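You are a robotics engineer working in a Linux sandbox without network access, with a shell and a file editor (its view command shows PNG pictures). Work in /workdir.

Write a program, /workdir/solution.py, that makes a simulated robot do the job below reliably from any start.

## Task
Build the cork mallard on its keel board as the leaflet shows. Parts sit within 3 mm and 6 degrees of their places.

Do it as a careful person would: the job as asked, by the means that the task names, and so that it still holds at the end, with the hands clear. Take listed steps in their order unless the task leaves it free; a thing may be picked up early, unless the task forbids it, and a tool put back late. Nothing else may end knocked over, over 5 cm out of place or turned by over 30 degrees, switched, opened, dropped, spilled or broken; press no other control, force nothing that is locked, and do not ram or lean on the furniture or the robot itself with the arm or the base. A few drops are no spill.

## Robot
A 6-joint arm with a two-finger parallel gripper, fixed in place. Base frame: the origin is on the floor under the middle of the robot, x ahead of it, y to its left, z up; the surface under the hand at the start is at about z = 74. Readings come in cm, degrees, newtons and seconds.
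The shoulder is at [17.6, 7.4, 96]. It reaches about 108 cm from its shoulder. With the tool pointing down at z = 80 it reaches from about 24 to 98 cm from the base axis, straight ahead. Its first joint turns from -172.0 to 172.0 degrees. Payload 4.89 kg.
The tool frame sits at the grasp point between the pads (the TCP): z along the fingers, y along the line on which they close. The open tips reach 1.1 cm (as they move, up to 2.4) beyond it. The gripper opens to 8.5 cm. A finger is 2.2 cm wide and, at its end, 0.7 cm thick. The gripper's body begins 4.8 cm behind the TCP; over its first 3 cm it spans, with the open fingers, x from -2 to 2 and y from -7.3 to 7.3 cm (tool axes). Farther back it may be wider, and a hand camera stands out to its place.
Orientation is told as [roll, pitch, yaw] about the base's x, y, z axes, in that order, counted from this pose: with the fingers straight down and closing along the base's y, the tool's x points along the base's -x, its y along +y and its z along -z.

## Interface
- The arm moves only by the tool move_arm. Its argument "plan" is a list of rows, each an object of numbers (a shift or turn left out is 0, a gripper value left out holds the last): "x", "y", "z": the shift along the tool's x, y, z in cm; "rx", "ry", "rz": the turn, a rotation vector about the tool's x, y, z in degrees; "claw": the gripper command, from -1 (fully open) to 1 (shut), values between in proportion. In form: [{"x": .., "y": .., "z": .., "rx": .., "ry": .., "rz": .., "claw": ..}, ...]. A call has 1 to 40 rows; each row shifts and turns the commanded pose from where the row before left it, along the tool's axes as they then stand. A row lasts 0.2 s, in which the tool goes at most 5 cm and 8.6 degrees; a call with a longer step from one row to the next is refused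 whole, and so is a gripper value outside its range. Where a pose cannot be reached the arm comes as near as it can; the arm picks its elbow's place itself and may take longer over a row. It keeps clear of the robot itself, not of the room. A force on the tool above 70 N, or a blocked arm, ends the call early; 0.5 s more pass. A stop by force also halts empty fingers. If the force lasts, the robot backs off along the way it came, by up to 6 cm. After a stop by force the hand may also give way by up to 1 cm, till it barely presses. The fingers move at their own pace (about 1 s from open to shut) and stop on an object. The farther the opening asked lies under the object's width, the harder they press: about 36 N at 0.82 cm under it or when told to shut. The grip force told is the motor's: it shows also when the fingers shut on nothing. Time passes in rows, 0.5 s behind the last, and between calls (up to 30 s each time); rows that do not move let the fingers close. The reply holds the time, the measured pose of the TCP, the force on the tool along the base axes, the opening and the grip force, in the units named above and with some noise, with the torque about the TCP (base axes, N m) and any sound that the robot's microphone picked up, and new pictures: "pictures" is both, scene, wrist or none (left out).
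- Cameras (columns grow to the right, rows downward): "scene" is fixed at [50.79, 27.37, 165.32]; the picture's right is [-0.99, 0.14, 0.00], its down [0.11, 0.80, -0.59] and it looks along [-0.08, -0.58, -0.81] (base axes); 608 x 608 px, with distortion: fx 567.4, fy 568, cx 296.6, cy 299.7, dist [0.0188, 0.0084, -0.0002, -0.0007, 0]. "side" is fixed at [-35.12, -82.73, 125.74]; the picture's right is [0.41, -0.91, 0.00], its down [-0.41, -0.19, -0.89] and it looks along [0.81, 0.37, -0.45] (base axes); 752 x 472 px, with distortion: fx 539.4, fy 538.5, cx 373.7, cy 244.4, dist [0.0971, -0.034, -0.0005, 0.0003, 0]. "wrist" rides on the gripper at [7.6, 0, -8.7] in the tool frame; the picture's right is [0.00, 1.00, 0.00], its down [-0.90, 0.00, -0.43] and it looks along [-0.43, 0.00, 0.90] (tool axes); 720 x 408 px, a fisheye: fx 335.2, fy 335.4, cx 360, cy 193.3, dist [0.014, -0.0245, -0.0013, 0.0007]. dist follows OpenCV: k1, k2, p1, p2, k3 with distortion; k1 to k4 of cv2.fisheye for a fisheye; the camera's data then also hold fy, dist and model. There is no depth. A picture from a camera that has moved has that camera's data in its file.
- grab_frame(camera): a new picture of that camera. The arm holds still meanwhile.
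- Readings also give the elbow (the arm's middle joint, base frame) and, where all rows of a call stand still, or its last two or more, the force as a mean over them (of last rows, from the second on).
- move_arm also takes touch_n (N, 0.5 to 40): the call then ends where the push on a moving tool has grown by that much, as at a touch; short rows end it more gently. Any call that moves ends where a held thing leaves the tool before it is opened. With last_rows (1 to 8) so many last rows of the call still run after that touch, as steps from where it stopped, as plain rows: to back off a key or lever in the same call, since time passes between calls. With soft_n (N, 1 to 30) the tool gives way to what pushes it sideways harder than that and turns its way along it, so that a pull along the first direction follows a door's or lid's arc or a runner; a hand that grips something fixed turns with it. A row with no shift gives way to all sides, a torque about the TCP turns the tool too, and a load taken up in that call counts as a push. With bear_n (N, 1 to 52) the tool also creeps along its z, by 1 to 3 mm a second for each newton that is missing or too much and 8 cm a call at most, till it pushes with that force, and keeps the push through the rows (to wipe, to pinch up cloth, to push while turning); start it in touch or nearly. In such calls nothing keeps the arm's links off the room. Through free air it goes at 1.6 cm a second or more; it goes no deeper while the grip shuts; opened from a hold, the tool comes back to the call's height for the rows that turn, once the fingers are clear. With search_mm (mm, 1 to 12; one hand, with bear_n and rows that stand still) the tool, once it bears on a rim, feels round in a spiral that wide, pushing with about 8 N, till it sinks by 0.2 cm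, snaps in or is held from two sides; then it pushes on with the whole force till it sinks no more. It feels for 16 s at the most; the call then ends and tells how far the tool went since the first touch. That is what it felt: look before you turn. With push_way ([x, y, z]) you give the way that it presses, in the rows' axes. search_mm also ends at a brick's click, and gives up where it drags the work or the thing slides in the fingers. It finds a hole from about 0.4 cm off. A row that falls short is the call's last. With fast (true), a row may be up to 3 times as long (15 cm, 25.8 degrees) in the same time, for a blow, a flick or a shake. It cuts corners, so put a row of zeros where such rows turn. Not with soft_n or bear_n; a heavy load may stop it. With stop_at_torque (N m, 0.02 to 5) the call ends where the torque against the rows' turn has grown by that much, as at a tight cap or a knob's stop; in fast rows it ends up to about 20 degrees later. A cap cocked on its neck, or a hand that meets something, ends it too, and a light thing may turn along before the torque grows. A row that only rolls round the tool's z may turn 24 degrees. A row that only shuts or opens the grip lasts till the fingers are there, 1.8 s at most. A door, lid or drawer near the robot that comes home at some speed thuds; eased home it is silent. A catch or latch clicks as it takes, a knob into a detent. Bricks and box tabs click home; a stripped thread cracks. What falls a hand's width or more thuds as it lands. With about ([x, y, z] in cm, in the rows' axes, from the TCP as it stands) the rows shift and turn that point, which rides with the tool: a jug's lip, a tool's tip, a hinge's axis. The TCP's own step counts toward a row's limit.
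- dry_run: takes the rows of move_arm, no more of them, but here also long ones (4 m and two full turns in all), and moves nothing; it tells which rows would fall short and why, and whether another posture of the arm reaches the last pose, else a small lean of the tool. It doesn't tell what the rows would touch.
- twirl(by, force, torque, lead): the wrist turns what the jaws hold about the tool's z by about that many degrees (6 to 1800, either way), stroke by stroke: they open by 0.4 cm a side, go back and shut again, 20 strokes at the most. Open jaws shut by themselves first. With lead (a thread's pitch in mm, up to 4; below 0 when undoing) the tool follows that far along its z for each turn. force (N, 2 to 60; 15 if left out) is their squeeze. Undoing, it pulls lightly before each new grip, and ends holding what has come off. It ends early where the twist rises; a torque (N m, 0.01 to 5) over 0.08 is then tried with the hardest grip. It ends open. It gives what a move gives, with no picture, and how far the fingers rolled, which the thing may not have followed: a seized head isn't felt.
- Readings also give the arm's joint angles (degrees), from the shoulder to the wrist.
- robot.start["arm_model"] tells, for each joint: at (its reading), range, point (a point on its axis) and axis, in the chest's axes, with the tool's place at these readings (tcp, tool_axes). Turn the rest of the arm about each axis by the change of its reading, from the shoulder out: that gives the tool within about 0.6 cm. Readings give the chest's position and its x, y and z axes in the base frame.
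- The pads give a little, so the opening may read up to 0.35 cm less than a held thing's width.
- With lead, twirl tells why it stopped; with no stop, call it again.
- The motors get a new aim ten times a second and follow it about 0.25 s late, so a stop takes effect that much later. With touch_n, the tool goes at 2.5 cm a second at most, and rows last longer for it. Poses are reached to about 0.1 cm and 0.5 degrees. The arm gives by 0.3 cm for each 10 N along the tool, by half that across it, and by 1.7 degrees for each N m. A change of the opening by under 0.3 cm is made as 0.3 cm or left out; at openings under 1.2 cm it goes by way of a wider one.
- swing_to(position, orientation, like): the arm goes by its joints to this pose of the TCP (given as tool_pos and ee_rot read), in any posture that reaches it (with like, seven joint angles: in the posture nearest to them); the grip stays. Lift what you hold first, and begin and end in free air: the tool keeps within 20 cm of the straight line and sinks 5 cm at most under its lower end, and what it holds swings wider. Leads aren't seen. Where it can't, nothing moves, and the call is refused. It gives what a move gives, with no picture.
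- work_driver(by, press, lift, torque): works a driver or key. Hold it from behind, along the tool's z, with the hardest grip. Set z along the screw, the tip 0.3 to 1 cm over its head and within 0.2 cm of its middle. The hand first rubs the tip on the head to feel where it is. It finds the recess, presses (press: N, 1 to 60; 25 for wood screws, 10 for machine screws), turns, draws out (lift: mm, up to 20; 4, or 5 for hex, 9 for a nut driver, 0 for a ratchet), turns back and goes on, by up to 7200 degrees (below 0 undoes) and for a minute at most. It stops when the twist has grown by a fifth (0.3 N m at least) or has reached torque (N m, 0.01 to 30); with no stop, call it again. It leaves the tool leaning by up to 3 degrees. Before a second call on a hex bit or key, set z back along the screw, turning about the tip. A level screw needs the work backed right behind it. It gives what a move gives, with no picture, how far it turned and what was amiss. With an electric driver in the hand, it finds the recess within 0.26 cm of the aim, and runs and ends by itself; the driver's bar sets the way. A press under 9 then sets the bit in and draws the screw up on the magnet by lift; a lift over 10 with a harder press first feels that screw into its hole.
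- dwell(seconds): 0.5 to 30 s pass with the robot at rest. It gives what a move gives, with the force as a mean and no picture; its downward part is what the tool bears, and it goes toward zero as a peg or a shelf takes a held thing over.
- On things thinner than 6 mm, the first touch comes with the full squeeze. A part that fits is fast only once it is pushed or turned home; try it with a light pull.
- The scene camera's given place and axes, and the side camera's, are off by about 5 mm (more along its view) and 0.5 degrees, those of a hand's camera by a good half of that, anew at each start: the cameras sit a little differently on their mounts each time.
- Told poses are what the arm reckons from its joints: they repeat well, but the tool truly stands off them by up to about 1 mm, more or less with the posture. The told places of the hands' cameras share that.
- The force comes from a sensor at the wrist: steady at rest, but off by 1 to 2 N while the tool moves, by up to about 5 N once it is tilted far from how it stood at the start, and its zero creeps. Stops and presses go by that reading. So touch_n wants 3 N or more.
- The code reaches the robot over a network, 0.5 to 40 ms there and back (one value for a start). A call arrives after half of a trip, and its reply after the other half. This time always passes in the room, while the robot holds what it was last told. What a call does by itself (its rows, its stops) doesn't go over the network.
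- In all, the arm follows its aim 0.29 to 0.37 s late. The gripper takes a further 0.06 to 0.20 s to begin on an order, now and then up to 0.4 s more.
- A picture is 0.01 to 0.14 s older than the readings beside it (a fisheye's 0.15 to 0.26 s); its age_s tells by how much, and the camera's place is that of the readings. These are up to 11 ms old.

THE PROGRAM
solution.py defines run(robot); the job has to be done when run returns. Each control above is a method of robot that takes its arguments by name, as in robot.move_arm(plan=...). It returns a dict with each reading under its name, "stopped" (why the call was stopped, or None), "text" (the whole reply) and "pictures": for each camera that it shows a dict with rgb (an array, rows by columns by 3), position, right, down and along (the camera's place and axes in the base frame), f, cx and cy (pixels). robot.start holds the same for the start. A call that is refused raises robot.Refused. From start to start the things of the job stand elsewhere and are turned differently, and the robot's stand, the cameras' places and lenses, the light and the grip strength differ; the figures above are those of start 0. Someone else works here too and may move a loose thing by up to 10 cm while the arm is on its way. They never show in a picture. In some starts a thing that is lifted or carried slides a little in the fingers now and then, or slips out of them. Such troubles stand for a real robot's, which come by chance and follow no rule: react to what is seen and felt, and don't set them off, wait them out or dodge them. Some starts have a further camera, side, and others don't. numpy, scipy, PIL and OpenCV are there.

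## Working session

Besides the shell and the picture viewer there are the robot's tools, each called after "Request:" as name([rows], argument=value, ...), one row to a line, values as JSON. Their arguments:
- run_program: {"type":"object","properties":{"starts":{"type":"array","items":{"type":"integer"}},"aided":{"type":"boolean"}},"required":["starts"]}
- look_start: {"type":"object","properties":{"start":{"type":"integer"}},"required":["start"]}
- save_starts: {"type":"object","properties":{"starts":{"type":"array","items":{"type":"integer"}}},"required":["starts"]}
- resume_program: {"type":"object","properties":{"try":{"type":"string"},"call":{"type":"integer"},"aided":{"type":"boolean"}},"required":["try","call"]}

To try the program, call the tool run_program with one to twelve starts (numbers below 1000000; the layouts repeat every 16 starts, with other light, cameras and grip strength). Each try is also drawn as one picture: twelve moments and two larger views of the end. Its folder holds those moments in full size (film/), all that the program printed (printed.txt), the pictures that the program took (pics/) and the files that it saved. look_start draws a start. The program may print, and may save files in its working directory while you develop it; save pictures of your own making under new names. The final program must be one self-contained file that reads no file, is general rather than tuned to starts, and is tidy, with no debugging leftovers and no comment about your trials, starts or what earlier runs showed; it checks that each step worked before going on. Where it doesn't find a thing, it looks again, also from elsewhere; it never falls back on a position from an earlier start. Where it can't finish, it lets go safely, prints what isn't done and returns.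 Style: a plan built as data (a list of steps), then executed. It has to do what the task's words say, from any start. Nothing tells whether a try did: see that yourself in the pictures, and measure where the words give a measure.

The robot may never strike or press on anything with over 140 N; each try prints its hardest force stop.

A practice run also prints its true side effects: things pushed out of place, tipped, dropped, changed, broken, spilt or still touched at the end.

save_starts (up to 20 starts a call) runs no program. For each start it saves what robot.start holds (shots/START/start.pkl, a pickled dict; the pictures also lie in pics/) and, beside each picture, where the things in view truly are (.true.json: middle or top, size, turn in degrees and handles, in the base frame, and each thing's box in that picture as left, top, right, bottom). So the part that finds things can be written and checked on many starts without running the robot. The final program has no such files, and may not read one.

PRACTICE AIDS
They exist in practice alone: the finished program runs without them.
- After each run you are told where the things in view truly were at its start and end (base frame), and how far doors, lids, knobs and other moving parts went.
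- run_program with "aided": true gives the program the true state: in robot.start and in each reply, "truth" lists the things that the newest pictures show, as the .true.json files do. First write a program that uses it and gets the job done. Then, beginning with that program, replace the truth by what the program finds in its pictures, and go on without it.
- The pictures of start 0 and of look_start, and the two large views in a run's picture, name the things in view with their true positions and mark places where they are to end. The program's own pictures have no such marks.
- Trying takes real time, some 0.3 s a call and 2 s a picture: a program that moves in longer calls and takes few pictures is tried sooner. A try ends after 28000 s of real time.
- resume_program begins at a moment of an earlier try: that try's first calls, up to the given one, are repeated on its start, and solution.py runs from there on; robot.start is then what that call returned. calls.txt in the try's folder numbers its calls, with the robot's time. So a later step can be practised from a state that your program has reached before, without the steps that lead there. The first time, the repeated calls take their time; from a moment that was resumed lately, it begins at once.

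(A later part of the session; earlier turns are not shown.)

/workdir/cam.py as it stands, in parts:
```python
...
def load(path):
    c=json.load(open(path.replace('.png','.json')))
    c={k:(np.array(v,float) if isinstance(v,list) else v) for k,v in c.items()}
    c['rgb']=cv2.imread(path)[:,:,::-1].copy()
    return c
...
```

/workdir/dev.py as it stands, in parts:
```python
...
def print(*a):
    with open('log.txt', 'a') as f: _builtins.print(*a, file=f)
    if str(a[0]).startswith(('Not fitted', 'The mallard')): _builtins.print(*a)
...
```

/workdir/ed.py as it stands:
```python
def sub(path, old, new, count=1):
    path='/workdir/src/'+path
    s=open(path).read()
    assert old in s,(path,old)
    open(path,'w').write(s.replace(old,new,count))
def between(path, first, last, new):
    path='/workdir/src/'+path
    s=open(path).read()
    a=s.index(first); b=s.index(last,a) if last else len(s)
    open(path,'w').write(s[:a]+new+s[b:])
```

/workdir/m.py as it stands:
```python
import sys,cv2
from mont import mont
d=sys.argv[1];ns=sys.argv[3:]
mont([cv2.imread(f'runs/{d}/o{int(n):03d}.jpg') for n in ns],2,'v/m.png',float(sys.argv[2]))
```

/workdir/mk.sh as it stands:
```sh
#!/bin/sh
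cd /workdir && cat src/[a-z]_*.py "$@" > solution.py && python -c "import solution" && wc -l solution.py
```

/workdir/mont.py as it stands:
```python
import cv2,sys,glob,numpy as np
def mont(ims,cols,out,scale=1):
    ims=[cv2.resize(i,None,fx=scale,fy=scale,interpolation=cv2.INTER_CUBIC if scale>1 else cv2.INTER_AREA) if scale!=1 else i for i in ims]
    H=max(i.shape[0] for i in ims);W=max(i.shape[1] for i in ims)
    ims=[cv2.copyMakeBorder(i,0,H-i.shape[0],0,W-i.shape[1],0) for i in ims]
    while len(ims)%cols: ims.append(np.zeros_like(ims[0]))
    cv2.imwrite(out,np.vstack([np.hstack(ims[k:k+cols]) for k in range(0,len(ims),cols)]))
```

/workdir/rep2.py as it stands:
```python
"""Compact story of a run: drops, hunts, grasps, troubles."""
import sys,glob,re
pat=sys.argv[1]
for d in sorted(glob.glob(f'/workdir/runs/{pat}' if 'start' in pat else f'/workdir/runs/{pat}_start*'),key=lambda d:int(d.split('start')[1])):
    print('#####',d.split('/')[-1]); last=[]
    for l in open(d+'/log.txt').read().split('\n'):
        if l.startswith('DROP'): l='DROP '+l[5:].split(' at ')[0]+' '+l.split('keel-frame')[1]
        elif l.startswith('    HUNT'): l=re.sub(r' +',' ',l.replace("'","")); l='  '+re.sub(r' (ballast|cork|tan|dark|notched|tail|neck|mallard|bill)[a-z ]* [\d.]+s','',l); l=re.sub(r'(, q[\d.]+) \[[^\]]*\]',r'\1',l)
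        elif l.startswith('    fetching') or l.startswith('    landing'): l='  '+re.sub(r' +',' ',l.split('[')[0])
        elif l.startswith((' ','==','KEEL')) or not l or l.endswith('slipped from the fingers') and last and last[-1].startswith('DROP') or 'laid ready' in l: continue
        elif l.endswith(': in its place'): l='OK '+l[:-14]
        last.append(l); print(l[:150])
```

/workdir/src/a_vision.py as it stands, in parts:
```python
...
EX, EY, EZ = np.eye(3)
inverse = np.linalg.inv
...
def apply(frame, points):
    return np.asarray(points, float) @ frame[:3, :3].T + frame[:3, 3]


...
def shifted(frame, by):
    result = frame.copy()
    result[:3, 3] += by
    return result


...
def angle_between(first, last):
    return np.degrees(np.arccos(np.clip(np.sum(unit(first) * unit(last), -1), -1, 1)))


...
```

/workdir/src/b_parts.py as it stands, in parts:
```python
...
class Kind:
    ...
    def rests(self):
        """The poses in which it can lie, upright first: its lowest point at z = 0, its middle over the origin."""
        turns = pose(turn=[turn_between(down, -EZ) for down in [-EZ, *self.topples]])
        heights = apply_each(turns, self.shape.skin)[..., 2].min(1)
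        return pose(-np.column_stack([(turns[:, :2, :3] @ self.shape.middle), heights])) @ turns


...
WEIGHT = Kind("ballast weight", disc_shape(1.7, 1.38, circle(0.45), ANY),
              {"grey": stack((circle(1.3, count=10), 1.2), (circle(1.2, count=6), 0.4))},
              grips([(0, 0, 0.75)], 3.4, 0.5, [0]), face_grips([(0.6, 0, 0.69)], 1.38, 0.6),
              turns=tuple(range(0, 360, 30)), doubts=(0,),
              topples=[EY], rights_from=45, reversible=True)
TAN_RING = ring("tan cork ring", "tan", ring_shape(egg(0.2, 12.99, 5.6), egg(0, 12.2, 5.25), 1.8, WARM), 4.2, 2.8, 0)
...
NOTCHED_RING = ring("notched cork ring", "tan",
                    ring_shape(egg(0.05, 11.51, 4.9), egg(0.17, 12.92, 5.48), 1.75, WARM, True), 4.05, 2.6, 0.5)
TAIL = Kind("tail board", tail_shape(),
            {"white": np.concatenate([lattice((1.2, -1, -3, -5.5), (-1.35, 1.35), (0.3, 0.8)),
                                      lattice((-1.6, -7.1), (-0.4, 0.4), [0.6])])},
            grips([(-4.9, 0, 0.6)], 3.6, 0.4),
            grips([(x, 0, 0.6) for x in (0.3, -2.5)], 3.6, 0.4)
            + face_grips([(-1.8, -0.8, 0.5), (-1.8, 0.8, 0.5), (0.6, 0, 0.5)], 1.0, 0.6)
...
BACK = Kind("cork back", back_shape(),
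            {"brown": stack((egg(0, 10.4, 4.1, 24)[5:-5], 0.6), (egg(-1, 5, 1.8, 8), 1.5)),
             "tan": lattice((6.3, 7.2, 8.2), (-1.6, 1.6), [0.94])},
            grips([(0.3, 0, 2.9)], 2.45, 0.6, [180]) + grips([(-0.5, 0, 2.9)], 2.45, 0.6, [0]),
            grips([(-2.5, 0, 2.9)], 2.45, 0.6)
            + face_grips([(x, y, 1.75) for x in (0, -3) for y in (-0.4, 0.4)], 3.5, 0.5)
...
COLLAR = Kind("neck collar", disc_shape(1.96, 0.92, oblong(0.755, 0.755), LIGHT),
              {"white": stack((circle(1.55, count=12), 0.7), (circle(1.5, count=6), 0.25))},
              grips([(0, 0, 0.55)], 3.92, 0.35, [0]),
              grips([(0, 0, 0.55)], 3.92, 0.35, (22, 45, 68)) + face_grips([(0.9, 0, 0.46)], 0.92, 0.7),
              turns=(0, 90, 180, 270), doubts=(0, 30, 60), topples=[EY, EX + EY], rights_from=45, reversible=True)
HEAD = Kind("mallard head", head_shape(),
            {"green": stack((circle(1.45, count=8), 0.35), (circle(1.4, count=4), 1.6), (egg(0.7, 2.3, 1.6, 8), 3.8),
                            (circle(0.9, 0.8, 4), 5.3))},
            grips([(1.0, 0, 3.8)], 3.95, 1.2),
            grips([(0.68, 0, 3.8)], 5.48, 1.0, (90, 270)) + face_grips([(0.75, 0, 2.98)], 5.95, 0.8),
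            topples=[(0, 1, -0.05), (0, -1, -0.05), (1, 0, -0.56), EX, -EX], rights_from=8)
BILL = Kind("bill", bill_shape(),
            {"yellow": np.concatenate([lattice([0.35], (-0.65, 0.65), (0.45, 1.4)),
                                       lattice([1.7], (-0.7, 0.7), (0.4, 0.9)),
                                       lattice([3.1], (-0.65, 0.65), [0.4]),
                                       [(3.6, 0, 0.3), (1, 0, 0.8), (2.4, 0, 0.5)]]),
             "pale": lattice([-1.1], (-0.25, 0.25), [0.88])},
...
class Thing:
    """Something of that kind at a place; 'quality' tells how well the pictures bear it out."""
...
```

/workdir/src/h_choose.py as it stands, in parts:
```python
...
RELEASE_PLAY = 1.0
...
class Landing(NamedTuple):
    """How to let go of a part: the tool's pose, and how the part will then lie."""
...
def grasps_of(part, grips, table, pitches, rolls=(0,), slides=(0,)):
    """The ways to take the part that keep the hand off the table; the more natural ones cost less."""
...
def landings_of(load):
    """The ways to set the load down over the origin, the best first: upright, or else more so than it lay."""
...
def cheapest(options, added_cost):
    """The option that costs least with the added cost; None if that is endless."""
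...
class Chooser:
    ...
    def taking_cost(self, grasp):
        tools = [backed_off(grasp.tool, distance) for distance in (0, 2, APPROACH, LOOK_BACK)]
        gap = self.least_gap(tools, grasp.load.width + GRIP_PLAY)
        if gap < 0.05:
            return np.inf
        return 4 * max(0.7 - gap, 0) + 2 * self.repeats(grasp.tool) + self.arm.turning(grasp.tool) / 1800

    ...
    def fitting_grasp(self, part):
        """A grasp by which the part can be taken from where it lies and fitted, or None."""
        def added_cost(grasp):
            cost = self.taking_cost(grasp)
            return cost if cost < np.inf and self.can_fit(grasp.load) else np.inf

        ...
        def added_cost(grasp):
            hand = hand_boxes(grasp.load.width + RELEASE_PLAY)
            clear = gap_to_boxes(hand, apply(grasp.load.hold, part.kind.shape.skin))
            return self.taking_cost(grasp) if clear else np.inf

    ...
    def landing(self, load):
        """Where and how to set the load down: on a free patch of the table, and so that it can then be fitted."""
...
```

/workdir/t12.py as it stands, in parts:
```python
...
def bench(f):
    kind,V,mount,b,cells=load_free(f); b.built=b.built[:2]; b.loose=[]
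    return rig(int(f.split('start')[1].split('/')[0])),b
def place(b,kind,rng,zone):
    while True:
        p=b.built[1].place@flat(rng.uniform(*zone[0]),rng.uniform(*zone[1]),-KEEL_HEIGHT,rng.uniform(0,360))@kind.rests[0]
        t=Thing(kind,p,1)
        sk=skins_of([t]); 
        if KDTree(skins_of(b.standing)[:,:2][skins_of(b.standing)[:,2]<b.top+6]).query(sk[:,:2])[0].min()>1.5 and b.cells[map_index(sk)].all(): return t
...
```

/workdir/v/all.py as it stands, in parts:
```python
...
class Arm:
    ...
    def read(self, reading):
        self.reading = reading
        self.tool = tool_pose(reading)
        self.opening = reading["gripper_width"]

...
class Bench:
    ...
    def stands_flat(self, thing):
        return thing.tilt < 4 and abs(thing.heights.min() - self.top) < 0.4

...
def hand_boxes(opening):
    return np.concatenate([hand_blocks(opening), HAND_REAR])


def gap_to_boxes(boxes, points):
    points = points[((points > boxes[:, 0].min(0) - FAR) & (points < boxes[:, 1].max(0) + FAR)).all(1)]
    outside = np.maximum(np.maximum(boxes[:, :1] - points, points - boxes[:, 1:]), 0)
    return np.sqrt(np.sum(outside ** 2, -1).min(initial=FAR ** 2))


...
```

```bash
cd /workdir; python rep2.py 023 | grep -v "^OK" | cut -c1-200; ls runs/022_start73 | grep -v "^o[0-9]\|^free"; cat runs/022_start73/printed.txt | head; cat drop.py
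```

```text
##### 023_start76
The mallard is built.
##### 023_start77
The mallard is built.
##### 023_start78
cork back: the fingers didn't close on it
   HUNT1 low-0.2 [q0.95 [ 62.47 -30.57 75.65] yaw-134 tilt0, q0.35 yaw49 tilt12] o66
cork back: it slipped from the fingers
   HUNT2 low-0.1 [q0.95 [ 62.63 -30.05 75.7 ] yaw-130 tilt0, q0.37 yaw46 tilt6] o74
The mallard is built.
##### 023_start79
ballast weight: it slipped from the fingers
   HUNT1 low-0.1 [q0.90 [ 48.76 -35.55 74.61] yaw148 tilt1, q0.90 yaw-125 tilt1] o15
bill: it slipped from the fingers
   HUNT2 low-0.1 [q0.87 [ 64.19 -21.7 74.82] yaw-52 tilt1, q0.67 yaw-52 tilt160] o106
The mallard is built.
##### 023_start80
The mallard is built.
##### 023_start81
The mallard is built.
##### 023_start82
The mallard is built.
##### 023_start83
tan cork ring: the fingers met something
   HUNT1 low-0.1 [q0.97 [ 23.24 -64.11 74.82] yaw-126 tilt0, q0.47 yaw54 tilt2] o30
The mallard is built.
##### 023_start84
   fetching_grasp 1.0s cost0.75 lean0 
   landing 0.6s cost0.75 lean0 
The mallard is built.
##### 023_start85
   fetching_grasp 0.3s cost0.50 lean0 
   landing 0.6s cost0.20 lean0 
ballast weight: the fingers didn't close on it
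   HUNT1 low-0.1 [q0.94 [ 42.5 -39.54 74.61] yaw-36 tilt1, q0.94 yaw176 tilt1] o25
   fetching_grasp 1.2s cost8.02 lean37 
   fetching_grasp 1.1s cost6.67 lean45 
   landing 0.4s cost3.19 lean45 
The mallard is built.
##### 023_start86
   fetching_grasp 0.5s cost1.95 lean0 
   landing 0.9s cost0.80 lean0 
The mallard is built.
##### 023_start87
cork back: it slipped from the fingers
   HUNT1 low-0.2 [q0.96 [ 62.96 -22.88 75.66] yaw-134 tilt1, q0.87 yaw-134 tilt180] o67
mallard head: it slipped from the fingers
   HUNT2 low-0.3 [q0.82 [ 41.35 -58.63 75.71] yaw-109 tilt87, q0.52 yaw-122 tilt92] o92
   HUNT3 low-0.2 [q0.78 [ 41.35 -58.8 75.88] yaw-109 tilt86, q0.42 yaw73 tilt86] o95
   fetching_grasp 1.9s cost18.34 lean6 
   landing 0.3s cost17.09 lean4 
   HUNT4 low-0.3 [q0.83 [ 37.02 -58.89 75.79] yaw-119 tilt87, q0.48 yaw62 tilt91] o102
   HUNT5 low-0.2 [q0.81 [ 37.02 -58.89 75.85] yaw-119 tilt87, q0.60 yaw-119 tilt110] o105
   fetching_grasp 1.0s cost9.14 lean16 
   landing 0.6s cost17.75 lean14 
   HUNT6 low-0.2 [q0.86 [ 37.16 -59.03 75.84] yaw-120 tilt87, q0.46 yaw-127 tilt104] o112
   HUNT7 low-0.1 [q0.76 [ 37.15 -59.03 75.9 ] yaw-120 tilt88, q0.43 yaw-123 tilt73] o115
   fetching_grasp 0.9s cost9.19 lean17 
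   landing 0.4s cost17.75 lean14 
mallard head: it slipped from the fingers
   HUNT8 low-0.2 [q0.84 [ 38.05 -58.76 75.82] yaw-134 tilt87, q0.47 yaw51 tilt87] o122
   HUNT9 low-0.1 [q0.76 [ 38.04 -58.74 75.86] yaw-134 tilt87, q0.41 yaw48 tilt87] o125
   fetching_grasp 1.0s cost9.03 lean42 
   landing 0.4s cost3.16 lean46 
bill: the fingers didn't close on it
   HUNT10 low-0.1 [q0.85 [ 75.54 -52.47 74.74] yaw-22 tilt1, q0.65 yaw-23 tilt162] o142
The mallard is built.
calls.txt
film
film.png
log.txt
pics
printed.txt
solution.py
Not fitted: bill


# ======== practice only: let parts go on the way, to rehearse the recoveries
import inspect as _inspect
_travel = Worker.travel
_dropped = {}
def travel(self, target):
    if self.load and _inspect.stack()[1].function == 'insert':
        key = len(self.bench.built)
        rng = _state.setdefault('rng', np.random.default_rng(int(abs(self.robot.start['tool_pos'][0] * 100) + self.robot.start['pictures']['scene']['rgb'].sum() % 1000)))
        if _dropped.get(key, 0) < DROPS.get(self.load.part.kind.name, 0):
            _dropped[key] = _dropped.get(key, 0) + 1
            arm = self.arm
            stops = [arm.aim] + self.room().route(arm.aim, target, arm.opening, self.load, 3.0)
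            poses = [t for a, b in zip(stops, stops[1:]) for t in arm.between(a, b, 3.0) + [b]]
            cut = int(rng.integers(int(len(poses) * EARLIEST), len(poses)))
            rows = (poses + [poses[-1]] * 3)[:cut + 2]
            if len(rows) > 40:
                arm.follow(rows[:-40]); rows = rows[-40:]; self.watch_load()
            path = [arm.aim] + rows
            steps = [inverse(a) @ b for a, b in zip(path, path[1:])]
            wide = float(np.clip(1 - 2 * (self.load.width + 1.0) / FULL_OPENING, -1, 1))
            plan = [dict(zip(("x", "y", "z", "rx", "ry", "rz", "claw"), np.round([*s[:3, 3], *turn_of(s), wide if i >= len(steps) - 2 else 1], 5).tolist())) for i, s in enumerate(steps)]
            arm.read(self.robot.move_arm(plan=plan)); arm.aim = arm.tool; arm.claw = wide
            held = Thing(self.load.part.kind, path[-3] @ self.load.hold)
            print(f'DROP {held.kind.name} row {cut}/{len(poses)} at {held.middle} keel-frame {apply(inverse(self.bench.built[1].place), held.middle)}')
            arm.rest(); arm.set_opening(0)
            self.watch_load()
    return _travel(self, target)
Worker.travel = travel
DROPS = {k.kind.name: 1 for k in PLAN}
EARLIEST = 0.5
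Builder.TRIES = 14
```

```bash
cd /workdir && cat src/h_choose.py && sed -n 186,259p src/b_parts.py && cat src/g_plan.py
```

```text
# ---------------------------------------------------------------- choosing grips and places to set things down

GRIP_PLAY = 1.6  # how much wider than a part the fingers open to take it
RELEASE_PLAY = 1.0
APPROACH = 4.0
LOOK_BACK = 6.0  # how far behind a grip the hand stands to look at the part
HOVER = 1.3  # how far before its first pin a part is held and measured
MOST_LEAN = 56.0


class Grasp(NamedTuple):
    tool: np.ndarray
    load: Load
    cost: float


class Landing(NamedTuple):
    """How to let go of a part: the tool's pose, and how the part will then lie."""
    tool: np.ndarray
    place: np.ndarray
    cost: float


class Push(NamedTuple):
    """The first and the last pose of a push with the shut fingers."""
    first: np.ndarray
    last: np.ndarray
    cost: float


def grasps_of(part, grips, table, pitches, rolls=(0,), slides=(0,)):
    """The ways to take the part that keep the hand off the table; the more natural ones cost less."""
    turn, pitch, roll, slide, share = np.array(list(itertools.product(
        part.kind.turns, pitches, rolls, slides, (1, 0.6)))).T
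    found = []
    for number, grip in enumerate(grips):
        reach = np.column_stack([slide, 0 * slide, share * grip.depth - tip_reach(grip.width)])
        tools = part.place @ spins(turn) @ grip.frame @ spins(pitch, EY) @ spins(roll, EX) @ pose(reach)
        lean = angle_between(tools[:, :3, 2], -EZ)
        costs = lean / 15 + np.minimum(np.abs(pitch), 20) / 30 + np.abs(roll) / 4 + 3 * np.abs(slide) + 3 * (1 - share)
        costs += 4 * np.abs(tools[:, 2, 1]) + 0.25 * min(number, 3)
        lowest = np.minimum(lowest_of_hand(tools, grip.width), lowest_of_hand(tools, grip.width + GRIP_PLAY))
        lift = np.maximum(table + grip.clearance - lowest, 0)
        tools, costs = pose(np.outer(lift, EZ)) @ tools, costs + 5 * lift
        usable = (lean < MOST_LEAN) & (lift < np.minimum(0.8, 0.1 + lean / 60))
        found += [Grasp(tool, Load(part, inverse(tool) @ part.place, grip.width, depth), cost)
                  for tool, depth, cost in zip(tools[usable], share[usable] * grip.depth, costs[usable])]
    return found


def landings_of(load):
    """The ways to set the load down over the origin, the best first: upright, or else more so than it lay."""
    kind, tool = load.part.kind, inverse(load.hold)
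    found = []
    for rest in kind.rests:
        tilt, to_plumb = angle_between(rest[:3, 2], EZ), turn_between((rest @ tool)[:3, 2], -EZ)
        corners, centroid = apply(rest, kind.shape.corners), apply(rest, kind.shape.centroid)
        most = kind.rights_from if tilt < 1 else min(kind.rights_from, 20)
        for slant in np.unique(np.minimum(np.linspace(0, most, 5), norm(to_plumb))):
            lean = norm(to_plumb) - slant
            tipping = pose(turn=slant * unit(to_plumb))
            heel = corners[(corners @ tipping[2, :3]).argmin()]
            overhang = apply(tipping, centroid - heel)
            falls_back = slant == 0 or overhang @ np.cross(EZ, unit(to_plumb)) > 0.1 * overhang[2]
            if lean > MOST_LEAN + 8 or not falls_back:
                continue
            held = shifted(tipping @ rest @ tool, heel * (1, 1, 0) - apply(tipping, heel))
            drop = max(0.15 - lowest_of_hand(held, load.width + RELEASE_PLAY), 0)
            cost = lean / 15 + max(lean - 50, 0) / 10 + slant / 12 + 3 * drop
            if tilt > 1:
                cost += 2 + tilt / 10 + 6 * (tilt > load.part.tilt - 25)
            if drop < 0.8:
                found.append(Landing(shifted(held, drop * EZ), rest, cost))
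    return sorted(found, key=lambda landing: landing.cost)


def leeway(kind):
    """How far the hand draws back from a part that may fall over onto it."""
    return max(kind.shape.radius, LOOK_BACK)


def cheapest(options, added_cost):
    """The option that costs least with the added cost; None if that is endless."""
    best, least = None, np.inf
    for option in sorted(options, key=lambda option: option.cost):
        if option.cost >= least:
            break
        cost = option.cost + added_cost(option)
        if cost < least:
            best, least = option, cost
    return best


class Chooser:
    """Weighs the ways to handle the part of a step, with the things as they now lie."""

    def __init__(self, arm, bench, step, movable, failed):
        """The hand may touch the 'movable' things; 'failed' lists its poses that came to nothing."""
        self.arm, self.bench, self.step, self.failed = arm, bench, step, failed
        self.room = Room(arm, bench, movable)

    def repeats(self, tool):
        return sum(norm(other[:3, 3] - tool[:3, 3]) < 1.2 and norm(turn_of(inverse(other) @ tool)) < 20
                   for other in self.failed)

    def least_gap(self, tools, opening):
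        """The hand's room at these poses; below zero if one is out of reach."""
        if not all(self.arm.reaches(tool) for tool in tools):
            return -1.0
        return min(self.room.gap(tool, opening) for tool in tools)

    def taking_cost(self, grasp):
        tools = [backed_off(grasp.tool, distance) for distance in (0, 2, APPROACH, LOOK_BACK)]
        gap = self.least_gap(tools, grasp.load.width + GRIP_PLAY)
        if gap < 0.05:
            return np.inf
        return 4 * max(0.7 - gap, 0) + 2 * self.repeats(grasp.tool) + self.arm.turning(grasp.tool) / 1800

    def seats(self, load):
        """The seats at which the load, held as it is, can be fitted."""
        for seat in self.bench.seats(self.step):
            tool = seat @ inverse(load.hold)
            hover = shifted(tool, -(self.step.holes[0].mouth + HOVER) * seat[:3, :3] @ self.step.way)
            if (angle_between(tool[:3, 2], -EZ) < 30
                    and self.least_gap([tool, hover, backed_off(tool, 2)], load.width + RELEASE_PLAY) > 0.05):
                yield seat

    def can_fit(self, load):
        return any(True for _ in self.seats(load))

    def best_seat(self, load):
        """The seat at which the fingers close across the duck and the camera sees the load best, or None."""
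        def cost(seat):
            tool = seat @ inverse(load.hold)
            hidden = self.bench.hidden(apply(seat, load.part.kind.marks), apply(tool, HAND_CAMERA))
            return abs(tool[:3, 1] @ self.bench.built[0].place[:3, 0]) + 3 * hidden + self.arm.turning(tool) / 1800

        return min(self.seats(load), key=cost, default=None)

    def fitting_grasp(self, part):
        """A grasp by which the part can be taken from where it lies and fitted, or None."""
        def added_cost(grasp):
            cost = self.taking_cost(grasp)
            return cost if cost < np.inf and self.can_fit(grasp.load) else np.inf

        grasps = grasps_of(part, part.kind.grips, self.bench.top, (0, -8, 8, -16, 16), slides=(0, -0.5, 0.5))
        return cheapest(grasps, added_cost)

    def fetching_grasp(self, part):
        """A grasp by which the part can be moved and set more upright, or None."""
        def added_cost(grasp):
            hand = hand_boxes(grasp.load.width + RELEASE_PLAY)
            clear = gap_to_boxes(hand, apply(grasp.load.hold, part.kind.shape.skin))
            return self.taking_cost(grasp) if clear else np.inf

        grips = [*part.kind.grips, *part.kind.spare_grips]
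        grasps = grasps_of(part, grips, self.bench.top, range(-180, 180, 9), rolls=(0, -8, 8, -15, 15))
        return cheapest([grasp._replace(cost=grasp.cost + landings[0].cost)
                         for grasp in grasps if (landings := landings_of(grasp.load))], added_cost)

    def tipping_push(self, part):
        """A push after which a part that lies upside down on its ridge can be fetched, or None."""
        pushes = []
        for lever, change in part.kind.levers if part.tilt > 165 else ():
            if grasp := self.fetching_grasp(Thing(part.kind, part.place @ change)):
                ends = [apply(place, lever) + tip_reach(0) * EZ for place in (part.place, part.place @ change)]
                pushes += [Push(*[hand_at(*end, heading) for end in ends], grasp.cost) for heading in range(0, 360, 45)]
        return cheapest(pushes, lambda push: self.arm.turning(push.first) / 1800 + 2 * self.repeats(push.first)
                        if self.least_gap(push[:2], 0) > 0.3 else np.inf)

    def landing(self, load):
        """Where and how to set the load down: on a free patch of the table, and so that it can then be fitted."""
        kind = load.part.kind
        free = np.minimum(distances_from(cells_of(self.room.points)), distances_from(~self.bench.cells) - 2)
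        spots = at_height(MAP[::4, ::4][free[::4, ::4] > 3], self.bench.top)
        distances = np.linalg.norm(spots - self.arm.aim[:3, 3], axis=1)
        options = []
        for landing in landings_of(load)[:4]:
            for spin in spins(range(0, 360, 30)):
                outline = apply(spin @ landing.place, np.concatenate([kind.shape.corners, kind.marks]))
                gaps = free[map_index(spots[:, None] + outline)].min(1)
                turning = abs(wrap(yaw_of(spin @ landing.tool) - yaw_of(self.arm.aim)))
                costs = landing.cost + distances / 40 + np.maximum(6 - gaps, 0) / 3 + turning / 900
                options += [Landing(frame @ landing.tool, frame @ landing.place, cost)
                            for frame, cost in zip(pose(spots[gaps > 1.5]) @ spin, costs[gaps > 1.5])]

        def has_room(landing):
            tools = [landing.tool, shifted(landing.tool, APPROACH * EZ), backed_off(landing.tool, leeway(kind))]
            return (self.arm.spare(landing.tool) > 5 and not self.repeats(landing.tool)
                    and self.least_gap(tools, load.width + GRIP_PLAY) > 1)

        def serves(landing):
            part = Thing(kind, landing.place)
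            return not self.bench.stands_flat(part) or self.fitting_grasp(part)

        roomy = list(itertools.islice(filter(has_room, sorted(options, key=lambda landing: landing.cost)), 60))
        return next(itertools.chain(filter(serves, roomy), roomy), None)
              grips([(0, 0, 0.75)], 3.4, 0.5, [0]), face_grips([(0.6, 0, 0.69)], 1.38, 0.6),
              turns=tuple(range(0, 360, 30)), doubts=(0,),
              topples=[EY], rights_from=45, reversible=True)
TAN_RING = ring("tan cork ring", "tan", ring_shape(egg(0.2, 12.99, 5.6), egg(0, 12.2, 5.25), 1.8, WARM), 4.2, 2.8, 0)
DARK_RING = ring("dark cork ring", "brown", ring_shape(egg(0.18, 12.77, 5.51), egg(0.2, 12.95, 5.6), 1.75, ANY),
                 4.2, 2.8, 0.5)
NOTCHED_RING = ring("notched cork ring", "tan",
                    ring_shape(egg(0.05, 11.51, 4.9), egg(0.17, 12.92, 5.48), 1.75, WARM, True), 4.05, 2.6, 0.5)
TAIL = Kind("tail board", tail_shape(),
            {"white": np.concatenate([lattice((1.2, -1, -3, -5.5), (-1.35, 1.35), (0.3, 0.8)),
                                      lattice((-1.6, -7.1), (-0.4, 0.4), [0.6])])},
            grips([(-4.9, 0, 0.6)], 3.6, 0.4),
            grips([(x, 0, 0.6) for x in (0.3, -2.5)], 3.6, 0.4)
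            + face_grips([(-1.8, -0.8, 0.5), (-1.8, 0.8, 0.5), (0.6, 0, 0.5)], 1.0, 0.6)
            + grips([(-4.7, 0, 2.1)], 0.72, 0.6),
            topples=[EY, -EY, (0, 0.81, 0.58), (0, -0.81, 0.58), (0.35, 0, 0.94)], rights_from=55,
            blot=((-5.0, 0, 1.5), (-4.5, 0, 1.5), (-4.75, 0, 2.0)))
BACK = Kind("cork back", back_shape(),
            {"brown": stack((egg(0, 10.4, 4.1, 24)[5:-5], 0.6), (egg(-1, 5, 1.8, 8), 1.5)),
             "tan": lattice((6.3, 7.2, 8.2), (-1.6, 1.6), [0.94])},
            grips([(0.3, 0, 2.9)], 2.45, 0.6, [180]) + grips([(-0.5, 0, 2.9)], 2.45, 0.6, [0]),
            grips([(-2.5, 0, 2.9)], 2.45, 0.6)
            + face_grips([(x, y, 1.75) for x in (0, -3) for y in (-0.4, 0.4)], 3.5, 0.5)
            + face_grips([(8.3, -1.9, 0.47), (8.3, 1.9, 0.47)], 0.94, 0.7),
            topples=[(0, 0.62, 0.78), (0, -0.62, 0.78), EZ], rights_from=55,
            levers=[((-1, side * 3.9, 0), turn_about((0, side * 1.1, 3.5), side * 38 * EX)) for side in (-1, 1)])
COLLAR = Kind("neck collar", disc_shape(1.96, 0.92, oblong(0.755, 0.755), LIGHT),
              {"white": stack((circle(1.55, count=12), 0.7), (circle(1.5, count=6), 0.25))},
              grips([(0, 0, 0.55)], 3.92, 0.35, [0]),
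              grips([(0, 0, 0.55)], 3.92, 0.35, (22, 45, 68)) + face_grips([(0.9, 0, 0.46)], 0.92, 0.7),
              turns=(0, 90, 180, 270), doubts=(0, 30, 60), topples=[EY, EX + EY], rights_from=45, reversible=True)
HEAD = Kind("mallard head", head_shape(),
            {"green": stack((circle(1.45, count=8), 0.35), (circle(1.4, count=4), 1.6), (egg(0.7, 2.3, 1.6, 8), 3.8),
                            (circle(0.9, 0.8, 4), 5.3))},
            grips([(1.0, 0, 3.8)], 3.95, 1.2),
            grips([(0.68, 0, 3.8)], 5.48, 1.0, (90, 270)) + face_grips([(0.75, 0, 2.98)], 5.95, 0.8),
            topples=[(0, 1, -0.05), (0, -1, -0.05), (1, 0, -0.56), EX, -EX], rights_from=8)
BILL = Kind("bill", bill_shape(),
            {"yellow": np.concatenate([lattice([0.35], (-0.65, 0.65), (0.45, 1.4)),
                                       lattice([1.7], (-0.7, 0.7), (0.4, 0.9)),
                                       lattice([3.1], (-0.65, 0.65), [0.4]),
                                       [(3.6, 0, 0.3), (1, 0, 0.8), (2.4, 0, 0.5)]]),
             "pale": lattice([-1.1], (-0.25, 0.25), [0.88])},
            grips([(1.6, 0, 0.75)], 2.1, 0.45),
            grips([(0.7, 0, 0.85)], 2.05, 0.5) + grips([(1.2, 0, 0.3)], 5.43, 0.38, (90, 270), clearance=-0.08),
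            topples=[EY, -EY, (0.33, 0, 0.94)], rights_from=68)


@dataclass(eq=False)
class Thing:
    """Something of that kind at a place; 'quality' tells how well the pictures bear it out."""
    kind: Kind
    place: np.ndarray
    quality: float = 0.0

    @property
    def lost(self):
        return self.quality == 0

    @property
    def middle(self):
        return apply(self.place, self.kind.shape.middle)

    @property
    def tilt(self):
        return angle_between(self.place[:3, 2], EZ)

    @property
    def heights(self):
        return apply(self.place, self.kind.shape.corners)[:, 2]


def best_first(things, least=0.0):
    return sorted((thing for thing in things if thing.quality >= least), key=lambda thing: -thing.quality)


# ---------------------------------------------------------------- the plan

class Hole(NamedTuple):
    """A hole (or tenon) of a part, and the distance from the seat at which it meets its pin (or socket)."""
    at: tuple
    mouth: float


class Step(NamedTuple):
    """Fit a part: its seat on an earlier part, the way it goes there, and its holes in the order that they engage."""
    kind: Kind
    onto: Kind
    seat: tuple
    way: np.ndarray
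    holes: list


def onto_pins(kind, x, z, *pins):
    return Step(kind, KEEL, (x, 0, z), -EZ, [Hole((pin_x - x, 0, 0), top - z) for pin_x, top in pins])


POST, DOWEL, NOTCH = (POST_X, POST_TOP), (DOWEL_X, DOWEL_TOP), (DOWEL_X - 2.5, 5.23)
PLAN = [
    onto_pins(WEIGHT, PEG_XS[0], 0, (PEG_XS[0], PEG_TOP)),
    onto_pins(WEIGHT, PEG_XS[1], 0, (PEG_XS[1], PEG_TOP)),
    onto_pins(TAN_RING, 0, 0, POST, DOWEL),
    onto_pins(DARK_RING, 0, 1.75, POST, DOWEL),
    onto_pins(NOTCHED_RING, 0, 3.48, POST, DOWEL),
    onto_pins(TAIL, DOWEL_X, 4.18, DOWEL, NOTCH),
    onto_pins(BACK, 0, 5.17, POST, DOWEL),
    onto_pins(COLLAR, POST_X, 6.05, POST),
    onto_pins(HEAD, POST_X, 6.96, POST),
    Step(BILL, HEAD, (3.42, 0, 2.57), -EX, [Hole((-1.5, 0, 0.876), 1.5)]),
]
```

```bash
cd /workdir && grep -v "^      m" runs/023_start87/log.txt | grep -v stock | sed -n '/HUNT2 /,/HUNT9/p' | cut -c1-190; python m.py 023_start87 0.45 102 108 109 112 118 119
```

```text
    HUNT2 mallard head 2.4s low-0.3 ['q0.82 [ 41.35 -58.63  75.71] yaw-109 tilt87', 'q0.52 [ 41.33 -58.4   75.51] yaw-122 tilt92'] o92
    HUNT3 mallard head 3.1s low-0.2 ['q0.78 [ 41.35 -58.8   75.88] yaw-109 tilt86', 'q0.42 [ 41.25 -59.09  75.89] yaw73 tilt86'] o95
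    fitting_grasp 0.0s None 
    fetching_grasp 1.9s cost18.34 lean6 [ 41.28 -58.74  76.99] grip [ 0.75 -1.11  2.98] [  -0.   127.3 -127.3]
    measu s0.67/0.67 change [-0.01 -0.15 -0.04] [-0.8 -0.4  0.7] bias [0. 0. 0.] [0. 0. 0.] o98
    gauge s0.67/0.67 change [-0.01 -0.15 -0.04] [-0.8 -0.4  0.7] bias [0. 0. 0.] [0. 0. 0.] o99
    landing 0.3s cost17.09 lean4 [ 36.72 -59.03  77.03] 
mallard head: it had to be laid ready first
== mallard head cpu 42
    refine mallard head q0.00 colour0.00 mid[0.08 0.07 0.  ] [0.08 0.06 0.  ] [0.  0.  0.8] o100
    refine mallard head q0.00 colour0.00 mid[ 0.07  0.11 -0.01] [ 0.08  0.05 -0.01] [-0.7 -0.2  1.4] o101
    HUNT4 mallard head 2.7s low-0.3 ['q0.83 [ 37.02 -58.89  75.79] yaw-119 tilt87', 'q0.48 [ 36.9  -59.09  75.91] yaw62 tilt91'] o102
    HUNT5 mallard head 2.9s low-0.2 ['q0.81 [ 37.02 -58.89  75.85] yaw-119 tilt87', 'q0.60 [ 37.08 -58.9   76.21] yaw-119 tilt110'] o105
    fitting_grasp 0.0s None 
    fetching_grasp 1.0s cost9.14 lean16 [ 38.01 -59.34  76.86] grip [ 0.68 -0.96  4.11] [ 55.8  55.8 -76.9]
    measu s0.60/0.60 change [-0.14 -0.05  0.05] [ 2.  -0.9 -0.5] bias [0. 0. 0.] [0. 0. 0.] o108
    gauge s0.60/0.60 change [-0.14 -0.05  0.05] [ 2.  -0.9 -0.5] bias [0. 0. 0.] [0. 0. 0.] o109
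    landing 0.6s cost17.75 lean14 [ 38.02 -59.67  77.08] 
mallard head: it had to be laid ready first
== mallard head cpu 52
    refine mallard head q0.00 colour0.00 mid[0.1  0.16 0.  ] [0.1  0.13 0.  ] [0. 0. 2.] o110
    refine mallard head q0.00 colour0.00 mid[ 0.13  0.23 -0.  ] [0.09 0.1  0.01] [-1.7  0.8  3.7] o111
    HUNT6 mallard head 2.6s low-0.2 ['q0.86 [ 37.16 -59.03  75.84] yaw-120 tilt87', 'q0.46 [ 37.25 -58.84  76.35] yaw-127 tilt104'] o112
    HUNT7 mallard head 2.8s low-0.1 ['q0.76 [ 37.15 -59.03  75.9 ] yaw-120 tilt88', 'q0.43 [ 37.14 -59.09  75.73] yaw-123 tilt73'] o115
    fitting_grasp 0.0s None 
    fetching_grasp 0.9s cost9.19 lean17 [ 38.14 -59.51  76.9 ] grip [ 0.68 -0.96  4.11] [ 55.8  55.8 -76.9]
    measu s0.57/0.57 change [-0.02 -0.09  0.06] [ 0.6 -0.7 -0.5] bias [0. 0. 0.] [0. 0. 0.] o118
    gauge s0.57/0.57 change [-0.02 -0.09  0.06] [ 0.6 -0.7 -0.5] bias [0. 0. 0.] [0. 0. 0.] o119
    landing 0.4s cost17.75 lean14 [ 37.95 -59.68  77.13] 
mallard head: it slipped from the fingers
== mallard head cpu 61
    refine mallard head q0.00 colour0.00 mid[0.12 0.15 0.  ] [0.12 0.13 0.  ] [0.  0.  2.1] o120
    refine mallard head q0.00 colour0.00 mid[0.15 0.24 0.01] [0.12 0.09 0.02] [-1.9  0.7  3.8] o121
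    HUNT8 mallard head 2.5s low-0.2 ['q0.84 [ 38.05 -58.76  75.82] yaw-134 tilt87', 'q0.47 [ 37.85 -58.96  75.84] yaw51 tilt87'] o122
    HUNT9 mallard head 3.3s low-0.1 ['q0.76 [ 38.04 -58.74  75.86] yaw-134 tilt87', 'q0.41 [ 37.83 -58.96  75.88] yaw48 tilt87'] o125
```

View /workdir/v/m.png

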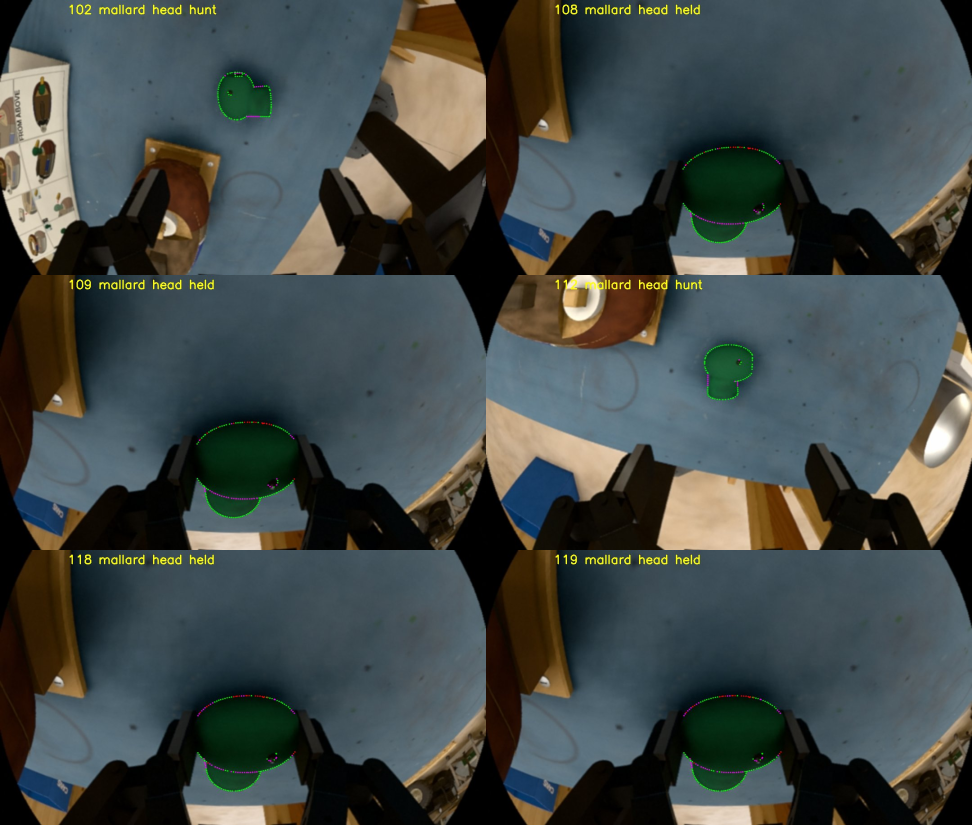

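```bash
cd /workdir && python - <<'E'
from ed import *
sub('h_choose.py','''    """How to let go of a part: the tool's pose, and how the part will then lie."""
    tool: np.ndarray
    place: np.ndarray
    cost: float
''','''    """How to let go of a part: the tool's pose, and where and in which of its rests the part will then lie."""
    tool: np.ndarray
    place: np.ndarray
    rest: int
    cost: float
''')
sub('h_choose.py','''    for rest in kind.rests:
        tilt,''','''    for number, rest in enumerate(kind.rests):
        tilt,''')
sub('h_choose.py','''Landing(shifted(held, drop * EZ), rest, cost)''','''Landing(shifted(held, drop * EZ), rest, number, cost)''')
sub('h_choose.py','''def leeway(kind):''','''def fetches_of(part, table):
    """The ways to take the part so as to move it; those that let it be set more upright cost less."""
    def clear(load):
        return gap_to_boxes(hand_boxes(load.width + RELEASE_PLAY), apply(load.hold, part.kind.shape.skin))

    grips = [*part.kind.grips, *part.kind.spare_grips]
    return [grasp._replace(cost=grasp.cost + landings[0].cost)
            for grasp in grasps_of(part, grips, table, range(-180, 180, 9), rolls=(0, -8, 8, -15, 15))
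            if clear(grasp.load) and (landings := landings_of(grasp.load))]


@cache
def best_fetch(kind, rest):
    """The best way to take a part that lies in that rest with nothing round it, or None."""
    return min(fetches_of(Thing(kind, kind.rests[rest]), 0.0), key=lambda grasp: grasp.cost, default=None)


def leeway(kind):''')
between('h_choose.py','''        def added_cost(grasp):
            hand = hand_boxes''','''    def tipping_push''','''        return cheapest(fetches_of(part, self.bench.top), self.taking_cost)

''')
sub('h_choose.py','''"""Where and how to set the load down: on a free patch of the table, and so that it can then be fitted."""''',
'''"""Where and how to set the load down: on a free patch of the table, with room for the next grasp."""''')
sub('h_choose.py','''Landing(frame @ landing.tool, frame @ landing.place, cost)''','''Landing(frame @ landing.tool, frame @ landing.place, landing.rest, cost)''')
sub('h_choose.py','''            part = Thing(kind, landing.place)
            return not self.bench.stands_flat(part) or self.fitting_grasp(part)
''','''            if landing.rest == 0:
                return self.fitting_grasp(Thing(kind, landing.place))
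            fetch = best_fetch(kind, landing.rest)
            return fetch and self.taking_cost(fetch._replace(tool=landing.place @ inverse(fetch.load.hold))) < 1
''')
E
grep -n -B1 "^class Kind" src/b_parts.py; python - <<'E'
import os; os.chdir('/workdir')
exec(open('load.py').read())
for k in (WEIGHT,TAN_RING,NOTCHED_RING,TAIL,BACK,COLLAR,HEAD,BILL):
    for r in range(1,len(k.rests)):
        t=time.time(); f=best_fetch(k,r); dt=time.time()-t
        if f is None: print(k.name,r,None); continue
        L=landings_of(f.load)[0]
        print(f'{k.name} rest{r} tilt{Thing(k,k.rests[r]).tilt:.0f} {dt:.1f}s cost{f.cost:.1f} lean{angle_between(f.tool[:3,2],-EZ):.0f} -> rest{L.rest} lean{angle_between(L.tool[:3,2],-EZ):.0f} slant{angle_between((L.tool@f.load.hold)[:3,2],L.place[:3,2]):.0f} c{L.cost:.1f}')
E
cat mkshim.py; grep -n "head\|slipped" runs/023_start87/log.txt | head -20; sed -n 1,5p runs/023_start87/calls.txt; ls shots
```

```text
120-@dataclass(eq=False)
121:class Kind:
ballast weight rest1 tilt90 2.3s cost6.9 lean54 -> rest0 lean25 slant11 c2.6
tan cork ring rest1 tilt180 0.7s cost17.9 lean54 -> rest0 lean51 slant75 c9.8
notched cork ring rest1 tilt180 0.7s cost18.1 lean45 -> rest0 lean60 slant75 c11.2
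tail board rest1 tilt90 1.1s cost7.4 lean0 -> rest0 lean49 slant41 c6.7
tail board rest2 tilt90 1.1s cost7.4 lean0 -> rest0 lean49 slant41 c6.7
tail board rest3 tilt126 0.8s cost12.1 lean36 -> rest0 lean49 slant41 c6.7
tail board rest4 tilt126 0.8s cost12.1 lean36 -> rest0 lean49 slant41 c6.7
tail board rest5 tilt160 1.3s cost12.8 lean52 -> rest0 lean53 slant55 c8.4
cork back rest1 tilt142 0.7s cost14.0 lean52 -> rest0 lean49 slant41 c6.7
cork back rest2 tilt142 0.7s cost14.0 lean52 -> rest0 lean49 slant41 c6.7
cork back 3 None
neck collar rest1 tilt90 1.6s cost6.9 lean54 -> rest0 lean25 slant11 c2.6
neck collar rest2 tilt90 1.6s cost7.4 lean54 -> rest0 lean25 slant11 c2.6
mallard head rest1 tilt87 1.0s cost7.0 lean42 -> rest0 lean45 slant0 c3.0
mallard head rest2 tilt87 1.0s cost7.0 lean42 -> rest0 lean45 slant0 c3.0
mallard head rest3 tilt61 0.8s cost4.6 lean52 -> rest0 lean9 slant0 c0.6
mallard head rest4 tilt90 1.0s cost6.7 lean45 -> rest0 lean45 slant0 c3.0
mallard head rest5 tilt90 1.0s cost6.7 lean54 -> rest0 lean36 slant0 c2.4
bill rest1 tilt90 0.3s cost8.0 lean54 -> rest0 lean2 slant34 c3.0
bill rest2 tilt90 0.3s cost8.0 lean36 -> rest0 lean20 slant34 c4.2
bill rest3 tilt161 0.4s cost15.7 lean44 -> rest0 lean49 slant68 c8.9
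"""mkshim.py RUN freeNN: writes shim.py, which restores the bench as it was at that hunt; prints the call to resume at."""
import sys,pickle,base64,re,zlib
run,n=sys.argv[1],int(sys.argv[2]); start=int(run.split('start')[1])
d=pickle.load(open(f'runs/{run}/free{n:02d}.pkl','rb'))
st=pickle.load(open(f'shots/{start}/start.pkl','rb'))
state={k:d[k] for k in ('mount','top','table','standing','loose')}
state['start']={k:st[k] for k in ('arm_model','chest position')}
blob=base64.b64encode(zlib.compress(pickle.dumps(state))).decode()
open('shim.py','w').write(f'''
import base64 as _b, zlib as _z
_S = _pickle.loads(_z.decompress(_b.b64decode("{blob}")))
def _bearings(self):
    kinds = {{k.name: k for k in (KEEL, CRADLE, STAND, *[s.kind for s in PLAN])}}
    b = self.bench; b.top = _S['top']; self.mount = _S['mount']
    b.cells = np.unpackbits(_S['table'])[:MAP.shape[0] * MAP.shape[1]].reshape(MAP.shape[:2]) > 0
    st = [Thing(kinds[n], p, 1.0) for n, p in _S['standing']]
    b.leaflet = [t for t in st if t.kind is STAND]; b.built = [t for t in st if t.kind is not STAND]
    b.loose = [Thing(kinds[n], p, q) for n, p, q in _S['loose']]
Worker.get_bearings = _bearings
_run2 = run
def run(robot):
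    for k, v in _S['start'].items(): robot.start.setdefault(k, v)
    _run2(robot)
''')
t=0
for l in open(f'runs/{run}/log.txt'):
    m=re.match(r' +m *\d+ t(\d+)',l)
    if m: t=int(m[1])
    if l.startswith(f'    HUNT{n} '): break
print([l.strip() for l in open(f'runs/{run}/calls.txt') if t<float(l.split()[1])<t+3])
36:      stock mallard head views=8 0.4s ['q0.66 [ 55.65 -68.08  76.95] yaw113 tilt0'] 
230:cork back: it slipped from the fingers
237:      stock mallard head views=3 0.3s ['q0.43 [ 55.7  -67.69  76.95] yaw92 tilt0', 'q0.43 [ 55.69 -67.72  76.95] yaw91 tilt0', 'q0.36 [ 55.96 -69.2   76.95] yaw-70 tilt0'] 
296:== mallard head cpu 32
299:    search mallard head views=1 0.1s ['q0.74 [ 55.72 -68.07  76.95] yaw114 tilt0'] [87]
300:    refine mallard head q0.74 colour0.90 mid[  6.24  13.63 -11.16] [  7.17  14.27 -11.16] [  -0.    -0.  -110.8] o88
308:mallard head: it slipped from the fingers
309:== mallard head cpu 32
315:    refine mallard head q0.00 colour0.00 mid[-0.1   0.17  0.  ] [-0.1   0.19  0.  ] [ 0.   0.  -1.4] o90
316:    refine mallard head q0.00 colour0.00 mid[-0.15  0.07 -0.04] [-0.12  0.21 -0.05] [ 2.3 -0.5 -2.3] o91
317:    HUNT2 mallard head 2.4s low-0.3 ['q0.82 [ 41.35 -58.63  75.71] yaw-109 tilt87', 'q0.52 [ 41.33 -58.4   75.51] yaw-122 tilt92'] o92
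321:    HUNT3 mallard head 3.1s low-0.2 ['q0.78 [ 41.35 -58.8   75.88] yaw-109 tilt86', 'q0.42 [ 41.25 -59.09  75.89] yaw73 tilt86'] o95
336:mallard head: it had to be laid ready first
337:== mallard head cpu 42
343:    refine mallard head q0.00 colour0.00 mid[0.08 0.07 0.  ] [0.08 0.06 0.  ] [0.  0.  0.8] o100
344:    refine mallard head q0.00 colour0.00 mid[ 0.07  0.11 -0.01] [ 0.08  0.05 -0.01] [-0.7 -0.2  1.4] o101
345:    HUNT4 mallard head 2.7s low-0.3 ['q0.83 [ 37.02 -58.89  75.79] yaw-119 tilt87', 'q0.48 [ 36.9  -59.09  75.91] yaw62 tilt91'] o102
349:    HUNT5 mallard head 2.9s low-0.2 ['q0.81 [ 37.02 -58.89  75.85] yaw-119 tilt87', 'q0.60 [ 37.08 -58.9   76.21] yaw-119 tilt110'] o105
364:mallard head: it had to be laid ready first
365:== mallard head cpu 52
1 0.0 s grab_frame
2 1.4 s move_arm
3 4.5 s move_arm
4 5.6 s move_arm
5 8.5 s move_arm
0
1
10
11
12
13
14
15
2
3
4
5
6
7
8
9
```

Request:
save_starts(starts=[87,65,66,73])

```text
shots/87: start.pkl, pics/000_scene.true.json, pics/000_wrist.true.json, pics/000_side.true.json
shots/65: start.pkl, pics/000_scene.true.json, pics/000_wrist.true.json, pics/000_side.true.json
shots/66: start.pkl, pics/000_scene.true.json, pics/000_wrist.true.json, pics/000_side.true.json
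shots/73: start.pkl, pics/000_scene.true.json, pics/000_wrist.true.json, pics/000_side.true.json
```

```bash
cd /workdir && python mkshim.py 023_start87 2 && ./mk.sh dev.py shim.py
```

```text
['232 464.1 s move_arm', '233 465.2 s move_arm']
2305 solution.py
```

Request:
resume_program(try="023_start87", call=233)

```text
start 87: the program ran to its end; ended at 769 s after 140 calls; force stops 0; side effects: none; picture: runs/025_start87/film.png
truly, at the start (base frame, cm): ballast weight middle [61.7, -56.1, 74.7], turned 93.0 degrees; ballast weight middle [28.0, -45.2, 74.7], turned 35.0 degrees; tan cork ring middle [24.6, -61.6, 74.9], turned -134.0 degrees; dark cork ring middle [89.8, -30.5, 74.9], turned -47.0 degrees; notched cork ring middle [35.4, -70.5, 74.9], turned -131.0 degrees; tail board middle [39.8, -40.2, 75.5], turned 43.0 degrees; cork back middle [63.1, -23.9, 75.8], turned -133.0 degrees; neck collar middle [49.7, -36.6, 74.4], turned -164.0 degrees; mallard head middle [55.6, -68.2, 76.9], turned 114.0 degrees; bill middle [78.1, -42.8, 74.9], turned -21.0 degrees; keel board middle [56.6, -48.1, 80.9], turned -135.0 degrees
truly, at the end (base frame, cm): ballast weight middle [55.1, -49.6, 78.9], turned 16.0 degrees; ballast weight middle [58.7, -46.1, 78.9], turned 37.0 degrees; tan cork ring middle [56.6, -48.1, 79.1], turned -135.0 degrees; dark cork ring middle [56.6, -48.0, 80.8], turned -135.0 degrees; notched cork ring middle [56.6, -48.0, 82.5], turned -135.0 degrees; tail board middle [64.6, -40.1, 83.9], turned -135.0 degrees; cork back middle [56.6, -48.1, 85.2], turned -135.0 degrees; neck collar middle [51.1, -53.5, 84.7], turned 135.0 degrees; mallard head middle [50.7, -54.0, 88.1], turned -135.0 degrees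; bill middle [47.8, -56.9, 88.6], turned -135.0 degrees; keel board middle [56.6, -48.0, 80.9], turned -135.0 degrees; leaflet middle [78.3, -70.4, 87.3], turned -140.0 degrees
The mallard is built.
```

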